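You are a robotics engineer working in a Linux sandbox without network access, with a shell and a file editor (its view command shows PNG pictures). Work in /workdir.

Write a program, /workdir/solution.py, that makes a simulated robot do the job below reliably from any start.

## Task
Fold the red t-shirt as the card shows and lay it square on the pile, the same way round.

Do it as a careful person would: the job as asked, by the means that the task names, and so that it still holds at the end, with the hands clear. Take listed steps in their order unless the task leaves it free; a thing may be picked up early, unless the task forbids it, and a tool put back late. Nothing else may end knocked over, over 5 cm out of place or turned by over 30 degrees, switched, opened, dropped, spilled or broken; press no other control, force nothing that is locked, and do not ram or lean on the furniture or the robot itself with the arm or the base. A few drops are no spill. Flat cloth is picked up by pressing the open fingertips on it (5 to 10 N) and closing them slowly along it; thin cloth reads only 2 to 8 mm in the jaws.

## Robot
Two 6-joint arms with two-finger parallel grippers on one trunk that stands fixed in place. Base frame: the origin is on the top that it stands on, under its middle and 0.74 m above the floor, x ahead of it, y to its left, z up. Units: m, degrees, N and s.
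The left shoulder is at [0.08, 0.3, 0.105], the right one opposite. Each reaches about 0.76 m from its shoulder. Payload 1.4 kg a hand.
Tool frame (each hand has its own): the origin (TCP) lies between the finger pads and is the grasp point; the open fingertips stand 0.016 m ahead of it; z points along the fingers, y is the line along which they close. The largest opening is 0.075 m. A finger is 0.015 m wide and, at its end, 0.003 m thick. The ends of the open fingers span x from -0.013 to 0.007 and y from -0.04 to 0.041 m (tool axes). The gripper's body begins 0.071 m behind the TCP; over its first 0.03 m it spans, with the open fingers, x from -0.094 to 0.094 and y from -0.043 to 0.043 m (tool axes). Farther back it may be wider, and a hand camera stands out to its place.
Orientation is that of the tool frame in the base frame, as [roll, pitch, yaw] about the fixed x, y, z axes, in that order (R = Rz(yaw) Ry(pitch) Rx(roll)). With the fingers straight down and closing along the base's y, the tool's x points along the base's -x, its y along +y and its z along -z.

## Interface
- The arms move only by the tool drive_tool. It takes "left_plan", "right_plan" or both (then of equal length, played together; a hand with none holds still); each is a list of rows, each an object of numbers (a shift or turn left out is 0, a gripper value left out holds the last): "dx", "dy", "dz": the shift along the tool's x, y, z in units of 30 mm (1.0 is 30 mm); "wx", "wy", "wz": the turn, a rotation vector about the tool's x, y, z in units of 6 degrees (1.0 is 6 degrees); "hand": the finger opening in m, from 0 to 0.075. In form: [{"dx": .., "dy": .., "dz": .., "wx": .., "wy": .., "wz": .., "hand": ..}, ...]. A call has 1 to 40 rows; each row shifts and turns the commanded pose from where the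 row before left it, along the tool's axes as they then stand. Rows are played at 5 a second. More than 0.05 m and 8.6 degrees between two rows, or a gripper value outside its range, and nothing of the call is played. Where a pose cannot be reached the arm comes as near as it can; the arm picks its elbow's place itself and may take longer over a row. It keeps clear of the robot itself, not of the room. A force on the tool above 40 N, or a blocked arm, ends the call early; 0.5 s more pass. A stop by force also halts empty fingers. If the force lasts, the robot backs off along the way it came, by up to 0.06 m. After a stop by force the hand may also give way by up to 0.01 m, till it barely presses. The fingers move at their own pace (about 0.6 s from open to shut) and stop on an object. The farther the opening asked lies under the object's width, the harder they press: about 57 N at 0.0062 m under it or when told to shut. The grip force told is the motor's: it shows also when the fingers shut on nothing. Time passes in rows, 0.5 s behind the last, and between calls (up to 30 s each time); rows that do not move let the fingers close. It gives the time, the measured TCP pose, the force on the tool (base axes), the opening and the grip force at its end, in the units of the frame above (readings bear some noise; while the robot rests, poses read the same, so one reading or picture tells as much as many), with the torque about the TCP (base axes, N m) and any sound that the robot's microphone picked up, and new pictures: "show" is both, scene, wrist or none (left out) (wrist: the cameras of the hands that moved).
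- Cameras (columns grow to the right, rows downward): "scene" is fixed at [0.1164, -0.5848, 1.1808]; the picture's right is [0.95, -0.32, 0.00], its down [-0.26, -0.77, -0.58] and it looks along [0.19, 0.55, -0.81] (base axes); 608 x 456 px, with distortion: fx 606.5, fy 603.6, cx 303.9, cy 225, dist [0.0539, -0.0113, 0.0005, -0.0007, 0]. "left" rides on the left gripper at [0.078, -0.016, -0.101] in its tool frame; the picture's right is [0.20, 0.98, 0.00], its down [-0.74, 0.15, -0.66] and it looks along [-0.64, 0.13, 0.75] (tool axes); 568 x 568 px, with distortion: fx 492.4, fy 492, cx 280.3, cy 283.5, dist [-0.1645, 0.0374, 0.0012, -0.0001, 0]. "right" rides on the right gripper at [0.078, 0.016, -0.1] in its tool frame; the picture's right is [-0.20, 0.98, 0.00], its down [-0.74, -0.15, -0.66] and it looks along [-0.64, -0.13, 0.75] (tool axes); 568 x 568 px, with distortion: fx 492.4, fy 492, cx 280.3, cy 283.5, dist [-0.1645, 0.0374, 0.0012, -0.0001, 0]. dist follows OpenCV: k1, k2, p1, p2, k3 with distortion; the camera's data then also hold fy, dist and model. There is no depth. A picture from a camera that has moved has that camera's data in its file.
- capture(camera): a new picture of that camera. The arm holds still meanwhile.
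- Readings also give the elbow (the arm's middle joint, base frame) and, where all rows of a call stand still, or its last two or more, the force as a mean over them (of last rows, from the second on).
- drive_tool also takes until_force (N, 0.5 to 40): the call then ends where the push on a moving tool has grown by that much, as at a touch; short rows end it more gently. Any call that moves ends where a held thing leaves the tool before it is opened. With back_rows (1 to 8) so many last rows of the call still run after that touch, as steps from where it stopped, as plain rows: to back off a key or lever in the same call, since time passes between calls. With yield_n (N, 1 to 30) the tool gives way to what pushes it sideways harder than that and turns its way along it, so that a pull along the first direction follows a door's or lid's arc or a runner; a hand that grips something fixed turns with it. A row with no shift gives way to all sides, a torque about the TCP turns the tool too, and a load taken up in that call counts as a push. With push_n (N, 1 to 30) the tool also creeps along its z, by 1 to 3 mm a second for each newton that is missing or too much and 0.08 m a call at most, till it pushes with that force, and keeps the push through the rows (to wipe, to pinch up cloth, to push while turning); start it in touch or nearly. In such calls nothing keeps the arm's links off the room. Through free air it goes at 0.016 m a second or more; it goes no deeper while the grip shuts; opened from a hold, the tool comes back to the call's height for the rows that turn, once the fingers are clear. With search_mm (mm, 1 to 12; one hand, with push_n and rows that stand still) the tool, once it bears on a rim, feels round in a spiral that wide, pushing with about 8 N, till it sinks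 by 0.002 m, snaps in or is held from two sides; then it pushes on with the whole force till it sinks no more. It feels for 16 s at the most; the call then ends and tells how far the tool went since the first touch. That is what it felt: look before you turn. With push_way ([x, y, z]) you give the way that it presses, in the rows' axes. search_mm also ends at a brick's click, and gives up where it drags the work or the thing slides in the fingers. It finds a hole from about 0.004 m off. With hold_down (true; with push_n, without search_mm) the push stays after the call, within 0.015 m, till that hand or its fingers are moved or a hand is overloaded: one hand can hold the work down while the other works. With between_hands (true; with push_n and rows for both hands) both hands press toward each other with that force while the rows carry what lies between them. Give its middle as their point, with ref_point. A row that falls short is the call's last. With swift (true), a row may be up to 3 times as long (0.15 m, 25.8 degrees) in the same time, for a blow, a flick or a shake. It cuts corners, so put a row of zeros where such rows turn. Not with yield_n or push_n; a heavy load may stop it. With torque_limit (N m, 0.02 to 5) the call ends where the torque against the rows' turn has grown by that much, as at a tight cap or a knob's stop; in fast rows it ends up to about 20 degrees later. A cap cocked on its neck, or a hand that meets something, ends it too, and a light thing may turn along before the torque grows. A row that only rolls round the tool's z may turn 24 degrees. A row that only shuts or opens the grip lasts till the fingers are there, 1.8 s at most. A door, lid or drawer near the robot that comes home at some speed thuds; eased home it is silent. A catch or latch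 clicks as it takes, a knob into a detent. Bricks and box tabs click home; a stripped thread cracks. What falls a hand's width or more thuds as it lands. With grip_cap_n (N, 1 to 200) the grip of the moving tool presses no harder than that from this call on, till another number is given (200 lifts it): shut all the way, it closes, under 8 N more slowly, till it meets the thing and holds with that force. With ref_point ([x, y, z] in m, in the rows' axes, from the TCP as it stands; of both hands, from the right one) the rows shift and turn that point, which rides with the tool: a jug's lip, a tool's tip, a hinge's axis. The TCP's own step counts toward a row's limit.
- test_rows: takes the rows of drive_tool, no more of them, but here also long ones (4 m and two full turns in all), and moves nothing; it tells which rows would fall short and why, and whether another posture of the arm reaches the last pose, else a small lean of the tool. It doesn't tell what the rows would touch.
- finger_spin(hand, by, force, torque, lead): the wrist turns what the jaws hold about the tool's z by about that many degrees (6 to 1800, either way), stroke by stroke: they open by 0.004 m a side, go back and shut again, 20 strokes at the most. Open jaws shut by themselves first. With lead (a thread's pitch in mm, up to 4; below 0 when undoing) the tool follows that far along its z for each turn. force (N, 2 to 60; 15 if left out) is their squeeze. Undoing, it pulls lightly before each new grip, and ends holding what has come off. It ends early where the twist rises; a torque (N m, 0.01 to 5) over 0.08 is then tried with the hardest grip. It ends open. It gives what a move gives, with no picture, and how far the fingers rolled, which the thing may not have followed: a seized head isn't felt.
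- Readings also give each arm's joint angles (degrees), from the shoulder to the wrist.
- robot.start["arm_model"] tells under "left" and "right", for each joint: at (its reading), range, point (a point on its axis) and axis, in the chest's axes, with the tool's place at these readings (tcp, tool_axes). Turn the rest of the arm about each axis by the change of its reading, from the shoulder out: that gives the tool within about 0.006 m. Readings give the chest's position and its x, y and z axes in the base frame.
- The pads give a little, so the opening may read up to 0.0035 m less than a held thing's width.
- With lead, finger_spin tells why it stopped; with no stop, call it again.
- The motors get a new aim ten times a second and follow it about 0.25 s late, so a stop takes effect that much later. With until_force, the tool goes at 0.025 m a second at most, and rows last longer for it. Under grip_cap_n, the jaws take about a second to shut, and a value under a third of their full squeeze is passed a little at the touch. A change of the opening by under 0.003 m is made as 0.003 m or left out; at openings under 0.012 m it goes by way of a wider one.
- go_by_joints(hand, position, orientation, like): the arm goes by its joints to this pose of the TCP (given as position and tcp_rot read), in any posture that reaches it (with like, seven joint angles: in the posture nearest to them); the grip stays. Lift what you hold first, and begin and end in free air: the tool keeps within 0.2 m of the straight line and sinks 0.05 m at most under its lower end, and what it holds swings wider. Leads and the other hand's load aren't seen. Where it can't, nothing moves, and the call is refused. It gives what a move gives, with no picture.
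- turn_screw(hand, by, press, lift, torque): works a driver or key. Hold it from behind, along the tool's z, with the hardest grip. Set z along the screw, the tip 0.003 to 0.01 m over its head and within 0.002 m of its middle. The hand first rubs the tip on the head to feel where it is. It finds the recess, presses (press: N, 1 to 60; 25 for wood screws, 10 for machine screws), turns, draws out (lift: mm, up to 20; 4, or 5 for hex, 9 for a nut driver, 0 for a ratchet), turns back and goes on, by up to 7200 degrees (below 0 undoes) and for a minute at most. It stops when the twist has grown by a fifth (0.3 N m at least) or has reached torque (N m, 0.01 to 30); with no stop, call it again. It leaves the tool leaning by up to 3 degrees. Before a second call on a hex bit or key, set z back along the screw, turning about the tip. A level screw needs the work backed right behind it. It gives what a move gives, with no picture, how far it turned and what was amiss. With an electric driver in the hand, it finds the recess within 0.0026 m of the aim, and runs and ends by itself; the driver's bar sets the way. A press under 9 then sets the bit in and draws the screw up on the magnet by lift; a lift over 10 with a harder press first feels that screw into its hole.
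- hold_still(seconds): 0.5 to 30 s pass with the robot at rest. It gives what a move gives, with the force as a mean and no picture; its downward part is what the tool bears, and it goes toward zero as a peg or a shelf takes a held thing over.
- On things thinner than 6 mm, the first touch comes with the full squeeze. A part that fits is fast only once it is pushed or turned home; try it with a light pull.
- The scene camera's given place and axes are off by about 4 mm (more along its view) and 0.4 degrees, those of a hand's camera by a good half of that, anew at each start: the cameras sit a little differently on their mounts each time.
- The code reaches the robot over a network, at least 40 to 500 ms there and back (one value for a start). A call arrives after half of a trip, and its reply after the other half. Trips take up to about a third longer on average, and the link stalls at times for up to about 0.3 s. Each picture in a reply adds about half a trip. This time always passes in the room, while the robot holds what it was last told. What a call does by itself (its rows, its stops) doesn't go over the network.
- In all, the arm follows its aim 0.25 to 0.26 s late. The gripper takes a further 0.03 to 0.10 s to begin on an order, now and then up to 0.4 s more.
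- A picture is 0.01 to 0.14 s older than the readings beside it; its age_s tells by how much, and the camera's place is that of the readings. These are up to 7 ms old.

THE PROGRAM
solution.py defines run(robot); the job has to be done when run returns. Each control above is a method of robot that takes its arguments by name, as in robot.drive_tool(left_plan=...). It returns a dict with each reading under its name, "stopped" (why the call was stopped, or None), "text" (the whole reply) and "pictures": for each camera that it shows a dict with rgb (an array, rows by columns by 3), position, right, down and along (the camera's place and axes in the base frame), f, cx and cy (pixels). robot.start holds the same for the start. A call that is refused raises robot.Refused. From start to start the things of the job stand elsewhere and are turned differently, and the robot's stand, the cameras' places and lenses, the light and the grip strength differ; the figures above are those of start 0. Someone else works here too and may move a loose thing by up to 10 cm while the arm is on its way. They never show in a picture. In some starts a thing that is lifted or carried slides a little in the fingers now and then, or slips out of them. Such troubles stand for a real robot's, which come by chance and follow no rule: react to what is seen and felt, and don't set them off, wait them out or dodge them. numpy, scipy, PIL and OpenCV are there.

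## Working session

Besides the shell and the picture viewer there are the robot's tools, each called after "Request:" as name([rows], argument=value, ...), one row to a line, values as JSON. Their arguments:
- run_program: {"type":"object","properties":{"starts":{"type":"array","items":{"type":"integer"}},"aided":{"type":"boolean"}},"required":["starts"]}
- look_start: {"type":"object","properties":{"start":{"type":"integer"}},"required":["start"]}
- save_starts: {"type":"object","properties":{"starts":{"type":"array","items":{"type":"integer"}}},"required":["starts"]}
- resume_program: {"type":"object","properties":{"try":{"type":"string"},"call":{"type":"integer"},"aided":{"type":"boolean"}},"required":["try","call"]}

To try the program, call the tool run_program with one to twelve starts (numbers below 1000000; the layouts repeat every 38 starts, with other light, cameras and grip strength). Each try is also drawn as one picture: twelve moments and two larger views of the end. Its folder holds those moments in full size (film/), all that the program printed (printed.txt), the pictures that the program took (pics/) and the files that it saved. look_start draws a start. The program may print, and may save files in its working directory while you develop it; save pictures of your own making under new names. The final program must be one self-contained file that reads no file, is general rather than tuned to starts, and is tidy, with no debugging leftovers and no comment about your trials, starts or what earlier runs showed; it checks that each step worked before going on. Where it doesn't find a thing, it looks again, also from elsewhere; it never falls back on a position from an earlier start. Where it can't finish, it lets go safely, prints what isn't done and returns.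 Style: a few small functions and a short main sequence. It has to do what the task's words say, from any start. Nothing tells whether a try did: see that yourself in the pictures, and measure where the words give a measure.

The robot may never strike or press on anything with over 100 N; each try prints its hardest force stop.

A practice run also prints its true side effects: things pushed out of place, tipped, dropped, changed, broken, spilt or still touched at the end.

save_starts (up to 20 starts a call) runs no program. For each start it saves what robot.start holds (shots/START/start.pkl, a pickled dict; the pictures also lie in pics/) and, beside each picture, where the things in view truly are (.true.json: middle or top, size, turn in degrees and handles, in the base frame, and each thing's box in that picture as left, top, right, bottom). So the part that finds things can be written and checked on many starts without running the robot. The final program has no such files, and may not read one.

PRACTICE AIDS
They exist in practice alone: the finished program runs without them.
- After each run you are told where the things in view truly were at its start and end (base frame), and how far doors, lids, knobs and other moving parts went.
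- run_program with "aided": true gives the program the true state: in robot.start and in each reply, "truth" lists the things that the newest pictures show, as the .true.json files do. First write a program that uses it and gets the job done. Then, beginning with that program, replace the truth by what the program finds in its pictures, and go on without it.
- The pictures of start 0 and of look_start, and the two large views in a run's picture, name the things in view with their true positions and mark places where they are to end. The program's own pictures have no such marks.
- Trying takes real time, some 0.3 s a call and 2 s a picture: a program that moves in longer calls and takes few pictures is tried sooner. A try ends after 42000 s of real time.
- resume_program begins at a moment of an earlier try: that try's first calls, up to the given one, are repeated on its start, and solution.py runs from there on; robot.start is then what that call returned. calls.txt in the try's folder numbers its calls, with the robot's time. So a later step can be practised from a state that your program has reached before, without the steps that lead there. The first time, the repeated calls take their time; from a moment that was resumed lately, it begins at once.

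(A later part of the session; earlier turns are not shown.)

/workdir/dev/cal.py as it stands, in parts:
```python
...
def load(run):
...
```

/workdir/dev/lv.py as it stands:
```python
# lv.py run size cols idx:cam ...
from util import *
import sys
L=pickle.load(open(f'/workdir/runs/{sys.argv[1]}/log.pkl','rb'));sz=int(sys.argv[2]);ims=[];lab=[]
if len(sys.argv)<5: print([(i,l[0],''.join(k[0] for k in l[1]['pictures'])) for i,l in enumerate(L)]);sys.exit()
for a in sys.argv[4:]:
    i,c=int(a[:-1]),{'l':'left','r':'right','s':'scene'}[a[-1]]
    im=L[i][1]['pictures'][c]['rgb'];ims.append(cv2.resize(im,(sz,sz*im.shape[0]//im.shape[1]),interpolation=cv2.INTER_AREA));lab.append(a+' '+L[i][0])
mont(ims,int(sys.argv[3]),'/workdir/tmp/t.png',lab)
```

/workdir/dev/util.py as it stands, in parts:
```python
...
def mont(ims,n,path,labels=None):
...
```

View /workdir/start0/pics/000_scene.png

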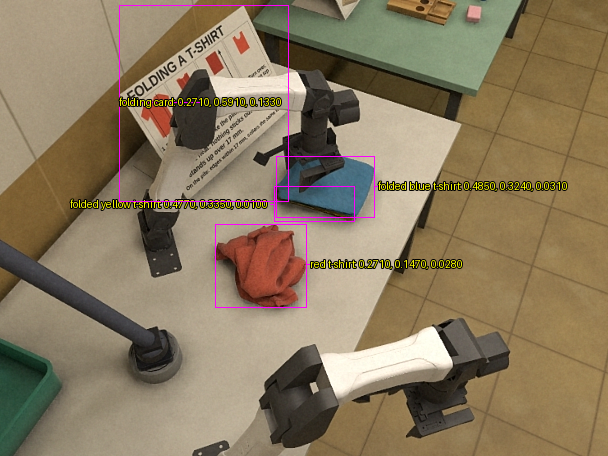

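```bash
cd /workdir; ls runs/007_start34 runs/007_start34/film; cat runs/007_start34/printed.txt; cat runs/004_start3/printed.txt; cd dev; python3 lv.py 007_start34
```

```text
runs/007_start34:
calls.txt
film
film.png
log.pkl
pics
printed.txt
solution.py

runs/007_start34/film:
00_0s.png
01_17s.png
02_21s.png
03_24s.png
04_29s.png
05_39s.png
06_43s.png
07_53s.png
08_54s.png
09_64s.png
10_70s.png
11_74s.png
hover   t=2.6 real=3 rows=10 l [0.197 0.001 0.07 ] [-55.  22.   0.] err [-1. -2. -2.] F [0.5, -0.2, 2.3] open 0.04
hover   t=2.6 real=3 rows=10 r [ 0.185 -0.167  0.07 ] [ 5. -0.  0.] err [-0.  0.  3.] F [0.5, 0.3, 2.4] open 0.04
     [[0.158, -0.047, 0.002], [0.161, -0.139, 0.002], [0.182, -0.174, 0.001], [0.195, 0.009, 0.001]] [0.304, -0.131, 0.002] 0.21 0.073
down    t=4.1 real=16 rows=4 l [ 0.197  0.001 -0.014] [-55.  22.   0.] err [  6. -19.  21.] F [-2.1, 1.1, 13.5] open 0.04
down    t=4.1 real=16 rows=4 r [ 0.185 -0.167 -0.014] [5. 0. 0.] err [-2.  2. 18.] F [1.7, -2.3, 22.9] open 0.0396
     [[0.161, -0.05, 0.001], [0.162, -0.139, 0.002], [0.182, -0.173, 0.0], [0.202, -0.01, 0.001]] [0.305, -0.134, 0.002] 0.19 0.072
close   t=17.1 real=207 rows=9 l [0.197 0.001 0.05 ] [-55.  22.   0.] err [-2. -1. -1.] F [-0.1, 0.1, -3.1] open 0.0064
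close   t=17.1 real=207 rows=9 r [ 0.185 -0.167  0.05 ] [5. 0. 0.] err [-3.  1.  3.] F [-0.2, -0.6, -1.0] open 0.0029
     [[0.167, -0.036, 0.002], [0.158, -0.135, 0.002], [0.18, -0.179, 0.048], [0.191, 0.006, 0.04]] [0.305, -0.136, 0.002] 0.19 0.087
lift    t=20.7 real=57 rows=13S l [0.38  0.185 0.5  ] [-10.  76.   0.] err [  4. -17. -12.] F [-1.9, -2.8, -5.4] open 0.0042
lift    t=20.7 real=57 rows=13S r [ 0.38  -0.145  0.5  ] [10. 77.  0.] err [ 3. 16.  0.] F [0.2, 3.6, 3.7] open 0.0029
     [[0.411, 0.107, 0.329], [0.352, 0.108, 0.312], [0.392, -0.128, 0.473], [0.379, 0.163, 0.484]] [0.437, 0.048, 0.353] 0.18 0.521
taut    t=21.8 real=19 rows=2 l [0.38 0.25 0.5 ] [-10.  75.   0.] err [  3. -92. -15.] F [1.0, -0.5, 0.7] open 0.0042
taut    t=21.8 real=19 rows=2 r [ 0.38 -0.21  0.5 ] [10. 75.  0.] err [ 3. 91. -2.] F [-0.8, 1.2, -2.1] open 0.0029
   NOTE stopped in row 1 (left hand): the force on the tool changed by as much as was asked; the commanded pose now lies on the row's line, as far along as the tool got ["stopped in row 1 (left hand): the force on the tool changed by as much as was asked; the commanded pose now lies on the row's line, as far along as the tool got"]
     [[0.414, 0.108, 0.326], [0.352, 0.113, 0.309], [0.392, -0.119, 0.47], [0.378, 0.154, 0.481]] [0.446, 0.05, 0.348] 0.18 0.519
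w 0.2730490656280913
shake   t=24.5 real=36 rows=9S l [0.55  0.157 0.46 ] [-10.  80.   0.] err [ 2.  4. -9.] F [-4.9, -0.5, -5.6] open 0.0042
shake   t=24.5 real=36 rows=9S r [ 0.55  -0.117  0.46 ] [10. 82.  0.] err [ 5. -7.  1.] F [-4.6, 0.1, -7.0] open 0.0029
     [[0.593, 0.116, 0.288], [0.557, 0.12, 0.27], [0.567, -0.119, 0.426], [0.549, 0.156, 0.447]] [0.631, 0.063, 0.314] 0.18 0.484
lay     t=28.6 real=50 rows=17 l [0.17  0.157 0.015] [-10.  -0.   0.] err [ 19. -14.   6.] F [3.1, -3.7, 4.5] open 0.0042
lay     t=28.6 real=50 rows=17 r [ 0.17  -0.117  0.015] [10. -0.  0.] err [7. 2. 4.] F [2.0, 3.0, 0.8] open 0.0029
     [[0.299, 0.123, 0.002], [0.262, 0.111, 0.001], [0.179, -0.132, 0.012], [0.18, 0.143, 0.014]] [0.335, 0.045, 0.003] 0.27 0.059
away    t=31.8 real=15 rows=12 l [0.268 0.337 0.193] [10. 30.  0.] err [-5.  5.  3.] F [-0.7, -0.7, -2.2] open 0.075
away    t=31.8 real=15 rows=12 r [ 0.268 -0.337  0.193] [-10.  30.   0.] err [ -5. -11.   8.] F [1.3, -1.4, 0.3] open 0.075
viewL   t=34.0 real=2 rows=8S l [0.246 0.102 0.343] [ 73. -48. -26.] err [ 8.  3. -2.] F [-1.8, -0.4, -3.4] open 0.075
     [[0.298, 0.123, 0.005], [0.262, 0.111, 0.001], [0.188, -0.123, 0.008], [0.18, 0.169, 0.012]] [0.346, 0.051, 0.002] 0.28 0.065
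viewL   t=35.3 real=1 rows=3 l [0.368 0.117 0.321] [ 84. -48. -20.] err [6. 8. 1.] F [-3.1, -2.1, -3.9] open 0.075
     [[0.298, 0.123, 0.005], [0.262, 0.111, 0.001], [0.188, -0.123, 0.008], [0.18, 0.169, 0.012]] [0.346, 0.051, 0.002] 0.28 0.065
viewR   t=39.3 real=3 rows=17S l [0.268 0.337 0.193] [10. 30.  0.] err [-4.  7.  3.] F [1.0, -0.9, 1.8] open 0.075
viewR   t=39.3 real=3 rows=17S r [ 0.246 -0.102  0.343] [-73. -48.  26.] err [ 6. -6. -2.] F [-1.5, -0.8, -3.0] open 0.075
     [[0.298, 0.123, 0.005], [0.262, 0.111, 0.001], [0.188, -0.123, 0.008], [0.18, 0.169, 0.012]] [0.346, 0.051, 0.002] 0.28 0.065
viewR   t=40.7 real=1 rows=3 r [ 0.368 -0.117  0.321] [-84. -48.  20.] err [  4. -14.   2.] F [0.4, -0.2, -0.5] open 0.075
     [[0.298, 0.123, 0.005], [0.262, 0.111, 0.001], [0.188, -0.123, 0.008], [0.18, 0.169, 0.012]] [0.346, 0.051, 0.002] 0.28 0.065
park    t=43.1 real=2 rows=9S r [ 0.268 -0.337  0.193] [-10.  30.   0.] err [ -7. -12.   8.] F [0.0, 0.6, 0.3] open 0.075
     [[0.298, 0.123, 0.005], [0.262, 0.111, 0.001], [0.188, -0.123, 0.008], [0.18, 0.169, 0.012]] [0.346, 0.051, 0.002] 0.28 0.065
hover   t=45.8 real=2 rows=12 l [0.287 0.114 0.07 ] [-39.   0.   0.] err [ 2. 47. 47.] F [-1.3, 1.2, -1.3] open 0.04
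hover   t=45.8 real=2 rows=12 r [0.255 0.1   0.07 ] [64.  8.  0.] err [  9. -87.  44.] F [-2.9, -5.3, -2.8] open 0.04
   NOTE None ['left hand out of reach, approached as far as the arm can: row 10 (row 10: the arm would meet the other arm; short by 0.022 m and 5.0 degrees)', 'right hand out of reach, approached as far as the arm can: row 10 (row 10: the arm would meet the other arm; short by 0.04 m and 7.0 degrees)']
     [[0.298, 0.123, 0.005], [0.262, 0.111, 0.001], [0.188, -0.123, 0.008], [0.18, 0.169, 0.012]] [0.346, 0.051, 0.002] 0.28 0.065
down    t=46.9 real=1 rows=6 l [ 0.289  0.161 -0.014] [-28.   6.   1.] err [-0. -1. 89.] F [-1.8, 1.2, 0.6] open 0.04
down    t=46.9 real=1 rows=6 r [ 0.263  0.012 -0.014] [49. 12. -1.] err [-1.  0. 89.] F [0.7, 0.9, 1.9] open 0.04
   NOTE None ['left hand out of reach, approached as far as the arm can: row 2 (row 2: the arm would meet the other arm; short by 0.003 m and 0.0 degrees)']
     [[0.298, 0.123, 0.005], [0.262, 0.111, 0.001], [0.188, -0.123, 0.008], [0.18, 0.169, 0.012]] [0.346, 0.051, 0.002] 0.28 0.065
close   t=49.4 real=13 rows=9 l [0.289 0.16  0.05 ] [-28.   5.   1.] err [-2.  1. -2.] F [-2.0, 1.5, -1.4] open 0.0
close   t=49.4 real=13 rows=9 r [0.263 0.012 0.05 ] [49. 12. -1.] err [-3. -4. -7.] F [0.2, -0.4, -2.8] open 0.0
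     [[0.298, 0.123, 0.005], [0.262, 0.111, 0.001], [0.188, -0.123, 0.008], [0.187, 0.183, 0.012]] [0.347, 0.052, 0.002] 0.29 0.065
lift    t=52.7 real=5 rows=13S l [0.42  0.145 0.5  ] [-10.  79.   0.] err [-2. -3. -0.] F [2.5, -1.5, 2.5] open 0.0
lift    t=52.7 real=5 rows=13S r [ 0.42  -0.105  0.5  ] [10. 80.  0.] err [ 1.  2. -1.] F [-2.0, -1.5, -5.6] open 0.0
     [[0.298, 0.123, 0.005], [0.262, 0.111, 0.001], [0.188, -0.123, 0.008], [0.187, 0.183, 0.012]] [0.347, 0.052, 0.002] 0.29 0.065
taut    t=54.0 real=2 rows=1 l [0.42  0.185 0.5  ] [-10.  77.   0.] err [ -2. -40.   1.] F [0.3, -0.6, 2.7] open 0.0
taut    t=54.0 real=2 rows=1 r [ 0.42  -0.145  0.5  ] [10. 79.  0.] err [ 1. 41. -0.] F [-0.2, 0.7, -1.8] open 0.0
   NOTE stopped in row 1 (right hand): the force on the tool changed by as much as was asked; the commanded pose now lies on the row's line, as far along as the tool got ["stopped in row 1 (right hand): the force on the tool changed by as much as was asked; the commanded pose now lies on the row's line, as far along as the tool got"]
     [[0.298, 0.123, 0.005], [0.262, 0.111, 0.001], [0.188, -0.123, 0.008], [0.187, 0.183, 0.012]] [0.347, 0.052, 0.002] 0.29 0.065
w 0.2439752290483897
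lay     t=58.9 real=7 rows=21 l [0.15  0.142 0.015] [-10.  -0.   0.] err [-0. -3.  3.] F [2.5, -2.1, 0.7] open 0.0
lay     t=58.9 real=7 rows=21 r [ 0.15  -0.102  0.015] [10. -0.  0.] err [0. 2. 1.] F [2.1, 1.9, 0.4] open 0.0
     [[0.298, 0.124, 0.003], [0.261, 0.111, 0.001], [0.188, -0.123, 0.008], [0.186, 0.184, 0.012]] [0.346, 0.052, 0.002] 0.3 0.062
away    t=62.1 real=12 rows=12 l [0.268 0.337 0.193] [10. 30.  0.] err [-2.  1.  2.] F [-1.3, -1.2, -3.4] open 0.075
away    t=62.1 real=12 rows=12 r [ 0.268 -0.337  0.193] [-10.  30.   0.] err [2. 1. 5.] F [-0.9, 0.5, -2.5] open 0.0745
viewL   t=64.3 real=2 rows=8S l [0.246 0.102 0.343] [ 73. -48. -26.] err [ 2. -0. -2.] F [-0.8, -0.5, -1.0] open 0.075
     [[0.297, 0.124, 0.003], [0.261, 0.111, 0.001], [0.187, -0.123, 0.008], [0.186, 0.186, 0.012]] [0.347, 0.052, 0.002] 0.3 0.067
viewL   t=65.6 real=1 rows=3 l [0.368 0.117 0.321] [ 84. -48. -20.] err [ 3.  3. -1.] F [-3.7, -1.4, -2.9] open 0.075
     [[0.297, 0.124, 0.003], [0.261, 0.111, 0.001], [0.187, -0.123, 0.008], [0.186, 0.186, 0.012]] [0.347, 0.052, 0.002] 0.3 0.067
viewR   t=69.7 real=3 rows=17S l [0.268 0.337 0.193] [10. 30.  0.] err [-1. -1.  2.] F [1.9, -0.9, 1.1] open 0.075
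viewR   t=69.7 real=3 rows=17S r [ 0.246 -0.102  0.343] [-73. -48.  26.] err [ 2. -2. -1.] F [-1.2, -0.2, -2.3] open 0.0745
     [[0.297, 0.124, 0.003], [0.261, 0.111, 0.001], [0.187, -0.123, 0.008], [0.186, 0.186, 0.012]] [0.347, 0.052, 0.002] 0.3 0.067
viewR   t=71.1 real=1 rows=3 r [ 0.368 -0.117  0.321] [-84. -48.  20.] err [ 3. -2.  0.] F [0.4, -0.1, -0.1] open 0.0745
     [[0.297, 0.124, 0.003], [0.261, 0.111, 0.001], [0.187, -0.123, 0.008], [0.186, 0.186, 0.012]] [0.347, 0.052, 0.002] 0.3 0.067
park    t=73.5 real=2 rows=9S r [ 0.268 -0.337  0.193] [-10.  30.   0.] err [ 1. -0.  2.] F [0.6, 0.0, 1.4] open 0.0745
     [[0.297, 0.124, 0.003], [0.261, 0.111, 0.001], [0.187, -0.123, 0.008], [0.186, 0.186, 0.012]] [0.347, 0.052, 0.002] 0.3 0.067
/workdir/runs/004_start3 ['.link', 'solution.py', 'printed.txt', 'pics'] True ['Refused', 'start']
[{'name': 'red t-shirt', 'centre': [0.344, 0.15, 0.028], 'corners': [[0.29, 0.066, 0.038], [0.383, 0.036, 0.013], [0.414, 0.237, 0.011], [0.269, 0.251, 0.008]], 'top_z': 0.073, 'own_corners': [[0.389, 0.102, 0.002], [0.409, 0.192, 0.002], [0.397, 0.231, 0.001], [0.34, 0.057, 0.001]], 'lies_open': 0.21, 'neck': [0.269, 0.219, 0.002]}]
left cmd [0.3981 0.2946 0.1167] at [0.3982, 0.2943, 0.1166] [-179.4, -0.4, -179.8] F [0.2, -0.7, -1.2] open 0.075 None t 1.0 real 0.5
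left cmd [0.3981 0.2946 0.1167] at [0.3982, 0.2943, 0.1166] [-179.4, -0.4, -179.8] F [-0.7, 0.1, -1.1] open 0.075 None t 2.1 real 0.5
left cmd [0.3981 0.2946 0.1167] at [0.3982, 0.2943, 0.1166] [-179.4, -0.4, -179.8] F [0.1, -0.2, -0.1] open 0.075 None t 3.2 real 0.5
left cmd [0.344 0.15  0.18 ] at [0.3564, 0.1819, 0.1571] [-179.6, -1.0, 179.7] F [-0.4, 1.0, -1.3] open 0.075 None t 5.3 real 1.7
left cmd [0.344 0.15  0.06 ] at [0.3568, 0.182, 0.052] [-179.1, 0.4, 179.9] F [2.0, -0.2, 1.8] open 0.075 None t 7.3 real 5.6
left cmd [0.344 0.15  0.035] at [0.3563, 0.1807, 0.034] [-178.8, 0.9, 179.9] F [-0.7, -0.3, 7.7] open 0.075 None t 9.2 real 18.7
left cmd [0.344 0.15  0.035] at [0.3562, 0.1762, 0.0322] [-177.8, 0.8, 180.0] F [-1.8, -0.3, 5.7] open 0.0111 None t 11.9 real 37.7
time_s: 11.9
left_position: [0.3562, 0.1762, 0.0322]
left_tcp_rot: [-177.8, 0.8, 180.0]
left_contact_force: [-1.8, -0.3, 5.7]
left_mean force: [-0.47, -0.34, 6.42]
left_ft_torque: [-0.03, 0.02, 0.01]
left_opening: 0.0111
left_grasp_force: 58.7
left_joint angles: [19.2, 21.3, 0.0, 100.5, 56.8, 88.2, 19.2]
left_elbow: [0.17, 0.262, 0.351]
right_position: [0.3971, -0.2947, 0.122]
right_tcp_rot: [179.3, -1.5, -178.9]
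right_contact_force: [-0.1, -0.4, 0.7]
right_mean force: [0.01, 0.07, 0.08]
right_ft_torque: [0.02, -0.01, -0.01]
right_opening: 0.075
right_grasp_force: 0.0
right_joint angles: [0.6, 26.1, 0.0, 73.4, 82.1, 89.3, -0.5]
right_elbow: [0.1961, -0.2981, 0.3421]
left joints allow a turn about the tool's z of: [140.0, -100.0]
chest position: [0.0, 0.0001, 0.1049]
chest axes: [[1.0, 0.0, 0.0001], [0.0, 1.0, 0.0], [-0.0001, 0.0, 1.0]]
left cmd [0.394 0.15  0.5  ] at [0.4007, 0.1833, 0.4626] [-176.6, 67.1, -177.2] F [-0.6, 1.9, -3.6] open 0.0108 None t 16.5 real 62.0
time_s: 16.5
left_position: [0.4007, 0.1833, 0.4626]
left_tcp_rot: [-176.6, 67.1, -177.2]
left_contact_force: [-0.6, 1.9, -3.6]
left_ft_torque: [-0.14, 0.0, -0.04]
left_opening: 0.0108
left_grasp_force: 59.5
left_joint angles: [29.0, 14.0, 0.0, 18.9, 82.5, 115.7, 13.1]
left_elbow: [0.1331, 0.259, 0.3608]
left hand out of reach, approached as far as the arm can: row 16 (row 16: the arm can't take that pose from this posture; short by 0.022 m and 3.0 degrees)
right_position: [0.3971, -0.2948, 0.122]
right_tcp_rot: [179.3, -1.5, -178.9]
right_contact_force: [-0.6, 0.5, 0.3]
right_ft_torque: [0.03, 0.0, -0.02]
right_opening: 0.075
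right_grasp_force: 0.0
right_joint angles: [0.6, 26.1, 0.0, 73.4, 82.1, 89.3, -0.5]
right_elbow: [0.1961, -0.2981, 0.3421]
left joints allow a turn about the tool's z of: [130.0, -10.0]
chest position: [0.0, 0.0001, 0.1049]
chest axes: [[1.0, 0.0, 0.0], [0.0, 1.0, 0.0], [0.0, 0.0, 1.0]] [{'name': 'red t-shirt', 'centre': [0.427, 0.181, 0.408], 'corners': [[0.357, 0.163, 0.432], [0.484, 0.112, 0.389], [0.479, 0.239, 0.396], [0.377, 0.246, 0.373]], 'top_z': 0.527, 'own_corners': [[0.502, 0.203, 0.402], [0.439, 0.216, 0.481], [0.449, 0.242, 0.459], [0.489, 0.156, 0.272]], 'lies_open': 0.13, 'neck': [0.392, 0.236, 0.337]}]
52.606146812438965 time_s: 20.9
left_position: [0.4006, 0.1833, 0.4625]
left_tcp_rot: [-176.6, 67.1, -177.2]
left_contact_force: [0.0, 1.1, -2.4]
left_mean force: [-0.17, 0.84, -1.69]
left_ft_torque: [-0.11, 0.0, -0.05]
left_opening: 0.0108
left_grasp_force: 59.0
left_joint angles: [29.0, 14.1, 0.0, 18.8, 82.6, 115.7, 13.1]
left_elbow: [0.1339, 0.259, 0.3609]
right_position: [0.3971, -0.2947, 0.122]
right_tcp_rot: [179.3, -1.5, -178.9]
right_contact_force: [0.3, 0.7, 1.0]
right_mean force: [0.09, -0.11, 0.07]
right_ft_torque: [-0.03, 0.0, 0.04]
right_opening: 0.075
right_grasp_force: 0.1
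right_joint angles: [0.6, 26.1, 0.0, 73.4, 82.1, 89.3, -0.5]
right_elbow: [0.1961, -0.2981, 0.3421]
chest position: [0.0, 0.0001, 0.1049]
chest axes: [[1.0, 0.0, 0.0], [0.0, 1.0, 0.0], [0.0, 0.0, 1.0]]
7.628233432769775 dict_keys(['stopped', 'text', 'taken', 'truth', 'pictures']) [{'name': 'red t-shirt', 'centre': [0.427, 0.182, 0.408], 'corners': [[0.357, 0.163, 0.432], [0.484, 0.112, 0.389], [0.487, 0.229, 0.397], [0.376, 0.247, 0.374]], 'top_z': 0.527, 'own_corners': [[0.502, 0.201, 0.403], [0.44, 0.216, 0.481], [0.449, 0.242, 0.459], [0.491, 0.157, 0.272]], 'lies_open': 0.13, 'neck': [0.39, 0.238, 0.338]}]
{'stopped': None, 'text': 'left hand would fall short: row 1 (row 1: joint 4 at its end (1 is at the shoulder); short by 0.3 m and 0.0 degrees; no clear posture reaches the last pose from here)', 'left hand would fall short': 'row 1 (row 1: joint 4 at its end (1 is at the shoulder); short by 0.3 m and 0.0 degrees; no clear posture reaches the last pose from here)', 'truth': [{'name': 'red t-shirt', 'centre': [0.427, 0.182, 0.408], 'corners': [[0.357, 0.163, 0.432], [0.484, 0.112, 0.389], [0.487, 0.229, 0.397], [0.376, 0.247, 0.374]], 'top_z': 0.527, 'own_corners': [[0.502, 0.201, 0.403], [0.44, 0.216, 0.481], [0.449, 0.242, 0.459], [0.491, 0.157, 0.272]], 'lies_open': 0.13, 'neck': [0.39, 0.238, 0.338]}], 'pictures': {}}Traceback (most recent call last):
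  File "/workdir/dev/lv.py", line 4, in <module>
    L=pickle.load(open(f'/workdir/runs/{sys.argv[1]}/log.pkl','rb'));sz=int(sys.argv[2]);ims=[];lab=[]
                                                                            ~~~~~~~~^^^
IndexError: list index out of range
```

```bash
cd /workdir/dev; python3 lv.py 007_start34 1; python3 lv.py 007_start34 480 3 3s 4s 5s 6s 8l 10r
```

```text
[(0, 'hover', 'srl'), (1, 'down', 'rl'), (2, 'close', 'rl'), (3, 'lift', 'srl'), (4, 'taut', 'srl'), (5, 'shake', 's'), (6, 'lay', 's'), (7, 'away', ''), (8, 'viewL', 'sl'), (9, 'viewL', 'l'), (10, 'viewR', 'rl'), (11, 'viewR', 'r'), (12, 'park', 's'), (13, 'hover', 'srl'), (14, 'down', 'rl'), (15, 'close', 'rl'), (16, 'lift', 'srl'), (17, 'taut', 'srl'), (18, 'lay', 's'), (19, 'away', ''), (20, 'viewL', 'sl'), (21, 'viewL', 'l'), (22, 'viewR', 'rl'), (23, 'viewR', 'r'), (24, 'park', 's')]
```

View /workdir/tmp/t.png

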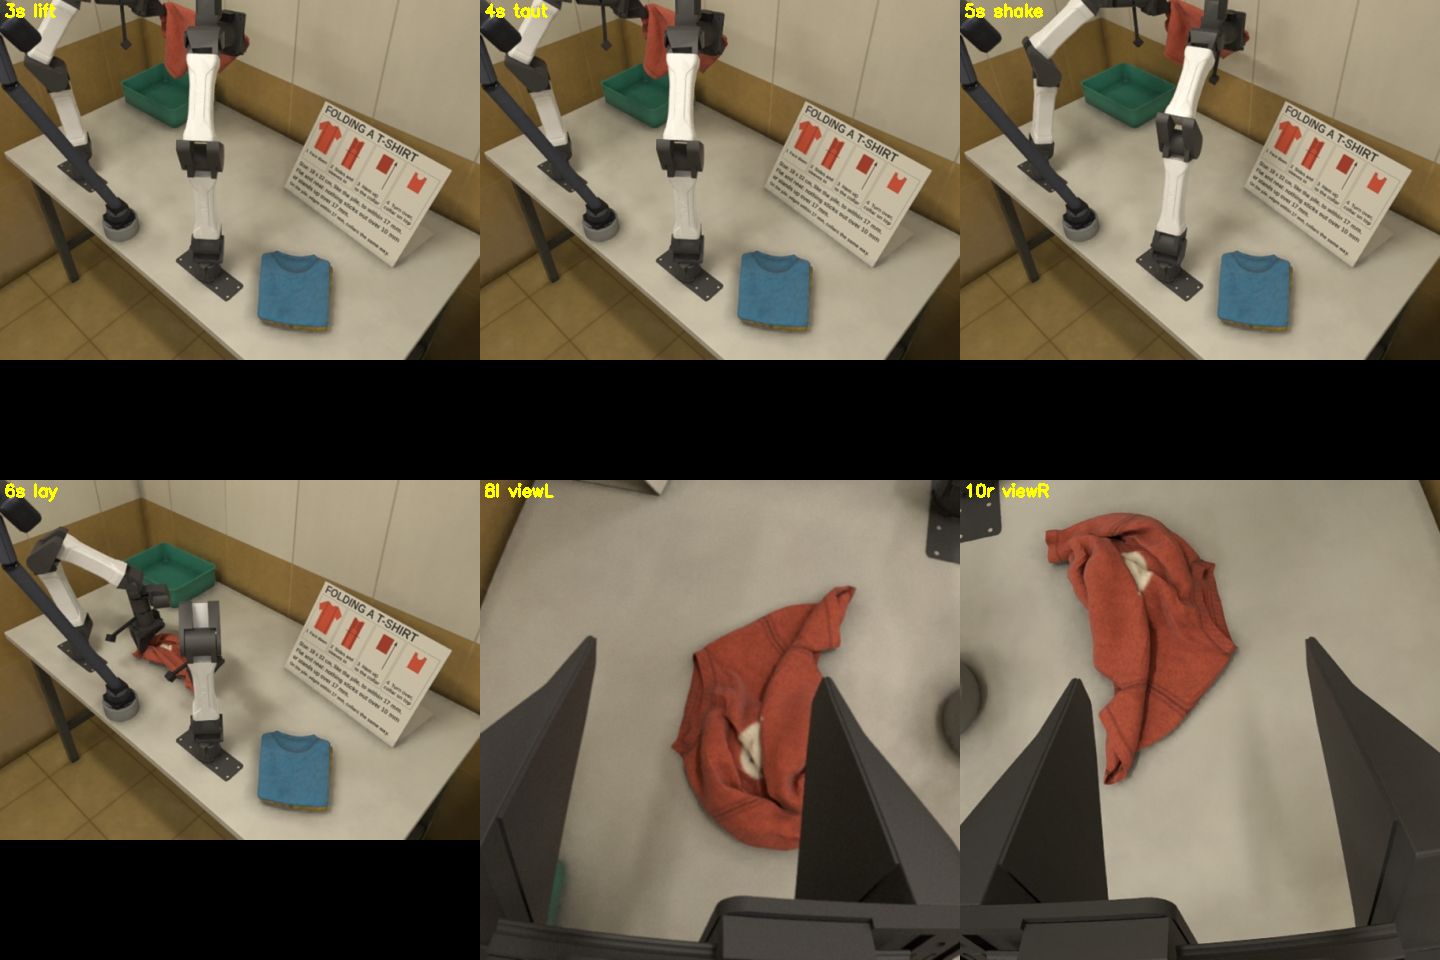

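```bash
cd /workdir/dev; cat > /tmp/a.py <<'E'
import sys; sys.path.insert(0,'/workdir/dev')
from util import *
V,M=pickle.load(open('/workdir/tmp/006_start3.pkl','rb'))
ims=[]
for i in (1,3,10,14):
    ims.append(V[i]['c']['rgb'])
for i in (1,3,10,14):
    g=V[i]['c']['rgb'].astype(np.float32).mean(2)
    d=cv2.GaussianBlur(g,(0,0),1.5)/cv2.GaussianBlur(g,(0,0),8)-1
    ims.append(np.clip(128+d*5000,0,255).astype(np.uint8))
ims=[cv2.resize(i,(450,450),interpolation=cv2.INTER_AREA) for i in ims]
mont(ims,4,'/workdir/tmp/t.png')
E
python3 /tmp/a.py
```

```text
(no output)
```

View /workdir/tmp/t.png

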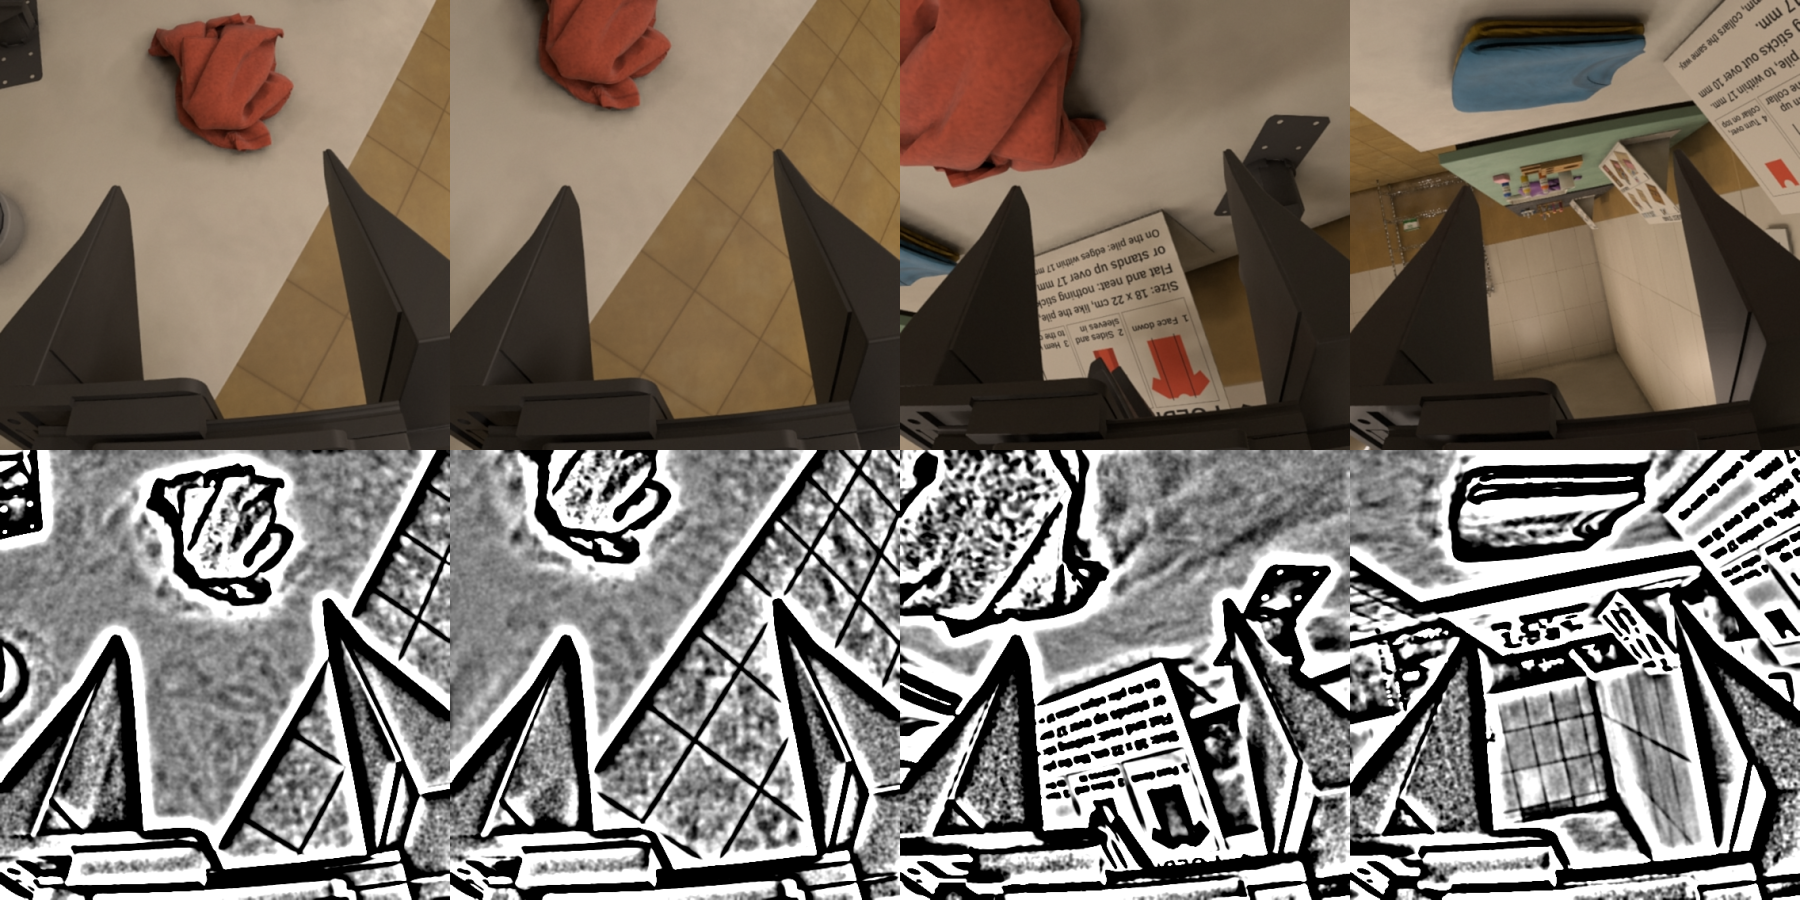

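```bash
cd /workdir/dev; cat > /tmp/a.py <<'E'
import sys; sys.path.insert(0,'/workdir/dev')
from util import *
import glob
L={}
for s in range(38):
    T={}
    for f in glob.glob(f'/workdir/shots/{s}/pics/*.true.json'):
        for t in json.load(open(f))['things']: T[t['name']]=t
    L[s]=T
    g=lambda n:(np.round(T[n]['centre'][:2],2).tolist(),T[n].get('yaw')) if n in T else None
    print(s,g('red t-shirt')[0] if g('red t-shirt') else None,g('folded blue t-shirt'),g('folding card'),[(n[:12],g(n)) for n in T if n not in('red t-shirt','folded blue t-shirt','folding card','folded yellow t-shirt')])
pickle.dump(L,open('/workdir/tmp/layouts.pkl','wb'))
E
python3 /tmp/a.py
```

```text
0 [0.27, 0.15] ([0.48, 0.32], 52.0) ([0.27, 0.59], 34.0) []
1 [0.23, 0.1] ([0.56, 0.3], 26.0) ([0.32, 0.58], 63.0) []
2 [0.32, 0.2] ([0.6, 0.4], 15.0) ([0.29, 0.61], 45.0) []
3 [0.34, 0.15] ([0.57, 0.44], 29.0) ([0.28, 0.58], 37.0) []
4 [0.33, 0.27] ([0.55, 0.38], 79.0) ([0.3, 0.62], 51.0) []
5 [0.25, 0.11] ([0.46, 0.38], 36.0) ([0.28, 0.65], 37.0) []
6 [0.21, 0.14] ([0.47, 0.22], 26.0) ([0.32, 0.59], 30.0) []
7 [0.36, 0.13] ([0.62, 0.33], 41.0) ([0.32, 0.6], 64.0) []
8 [0.32, 0.09] ([0.56, 0.28], 43.0) ([0.34, 0.59], 46.0) []
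9 [0.31, 0.26] ([0.63, 0.43], 38.0) ([0.32, 0.61], 40.0) []
10 [0.26, 0.09] ([0.47, 0.25], 51.0) ([0.35, 0.63], 39.0) []
11 [0.22, -0.16] ([0.19, -0.54], -115.0) ([0.47, -0.48], -93.0) [('wash basket', ([0.55, 0.37], -88.0))]
12 [0.18, 0.08] ([0.5, 0.26], 67.0) ([0.27, 0.51], 36.0) []
13 [0.29, 0.16] ([0.58, 0.4], 29.0) ([0.42, 0.69], 41.0) []
14 [0.27, 0.05] ([0.5, 0.3], 53.0) ([0.35, 0.62], 56.0) []
15 [0.17, 0.05] ([0.57, 0.29], 51.0) ([0.41, 0.6], 50.0) []
16 [0.31, 0.2] ([0.45, 0.42], 45.0) ([0.3, 0.65], 40.0) []
17 [0.33, 0.14] ([0.62, 0.39], 21.0) ([0.46, 0.68], 34.0) []
18 [0.26, 0.06] ([0.54, 0.38], 49.0) ([0.31, 0.65], 46.0) []
19 [0.22, 0.13] ([0.5, 0.33], 68.0) ([0.29, 0.57], 55.0) []
20 [0.28, 0.21] ([0.56, 0.54], 72.0) ([0.28, 0.72], 49.0) []
21 [0.28, 0.15] ([0.62, 0.43], 48.0) ([0.41, 0.64], 30.0) []
22 [0.32, 0.19] ([0.6, 0.35], 46.0) ([0.42, 0.71], 27.0) []
23 [0.38, 0.15] ([0.56, 0.32], 45.0) ([0.3, 0.62], 56.0) []
24 [0.35, 0.15] ([0.56, 0.37], 68.0) ([0.3, 0.59], 47.0) []
25 [0.27, 0.04] ([0.48, 0.26], 35.0) ([0.29, 0.57], 32.0) []
26 [0.23, -0.24] ([0.2, -0.59], -109.0) ([0.56, -0.58], -87.0) [('wash basket', ([0.55, 0.32], -88.0))]
27 [0.33, 0.2] ([0.56, 0.38], 65.0) ([0.32, 0.62], 29.0) []
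28 [0.23, 0.02] ([0.39, 0.28], 68.0) ([0.31, 0.61], 47.0) []
29 [0.24, 0.1] ([0.45, 0.42], 25.0) ([0.27, 0.63], 45.0) []
30 [0.31, 0.1] ([0.51, 0.31], 44.0) ([0.32, 0.58], 60.0) []
31 [0.3, 0.07] ([0.48, 0.24], 32.0) ([0.35, 0.58], 40.0) []
32 [0.37, 0.13] ([0.59, 0.36], 39.0) ([0.4, 0.62], 45.0) []
33 [0.31, 0.27] ([0.56, 0.37], 44.0) ([0.4, 0.73], 26.0) []
34 [0.21, -0.08] ([0.16, -0.5], -55.0) ([0.53, -0.46], -98.0) [('wash basket', ([0.55, 0.42], -88.0))]
35 [0.35, 0.15] ([0.61, 0.39], 53.0) ([0.36, 0.6], 50.0) []
36 [0.31, 0.07] ([0.51, 0.35], 54.0) ([0.34, 0.64], 54.0) []
37 [0.28, 0.19] ([0.59, 0.33], 63.0) ([0.36, 0.58], 33.0) []
```

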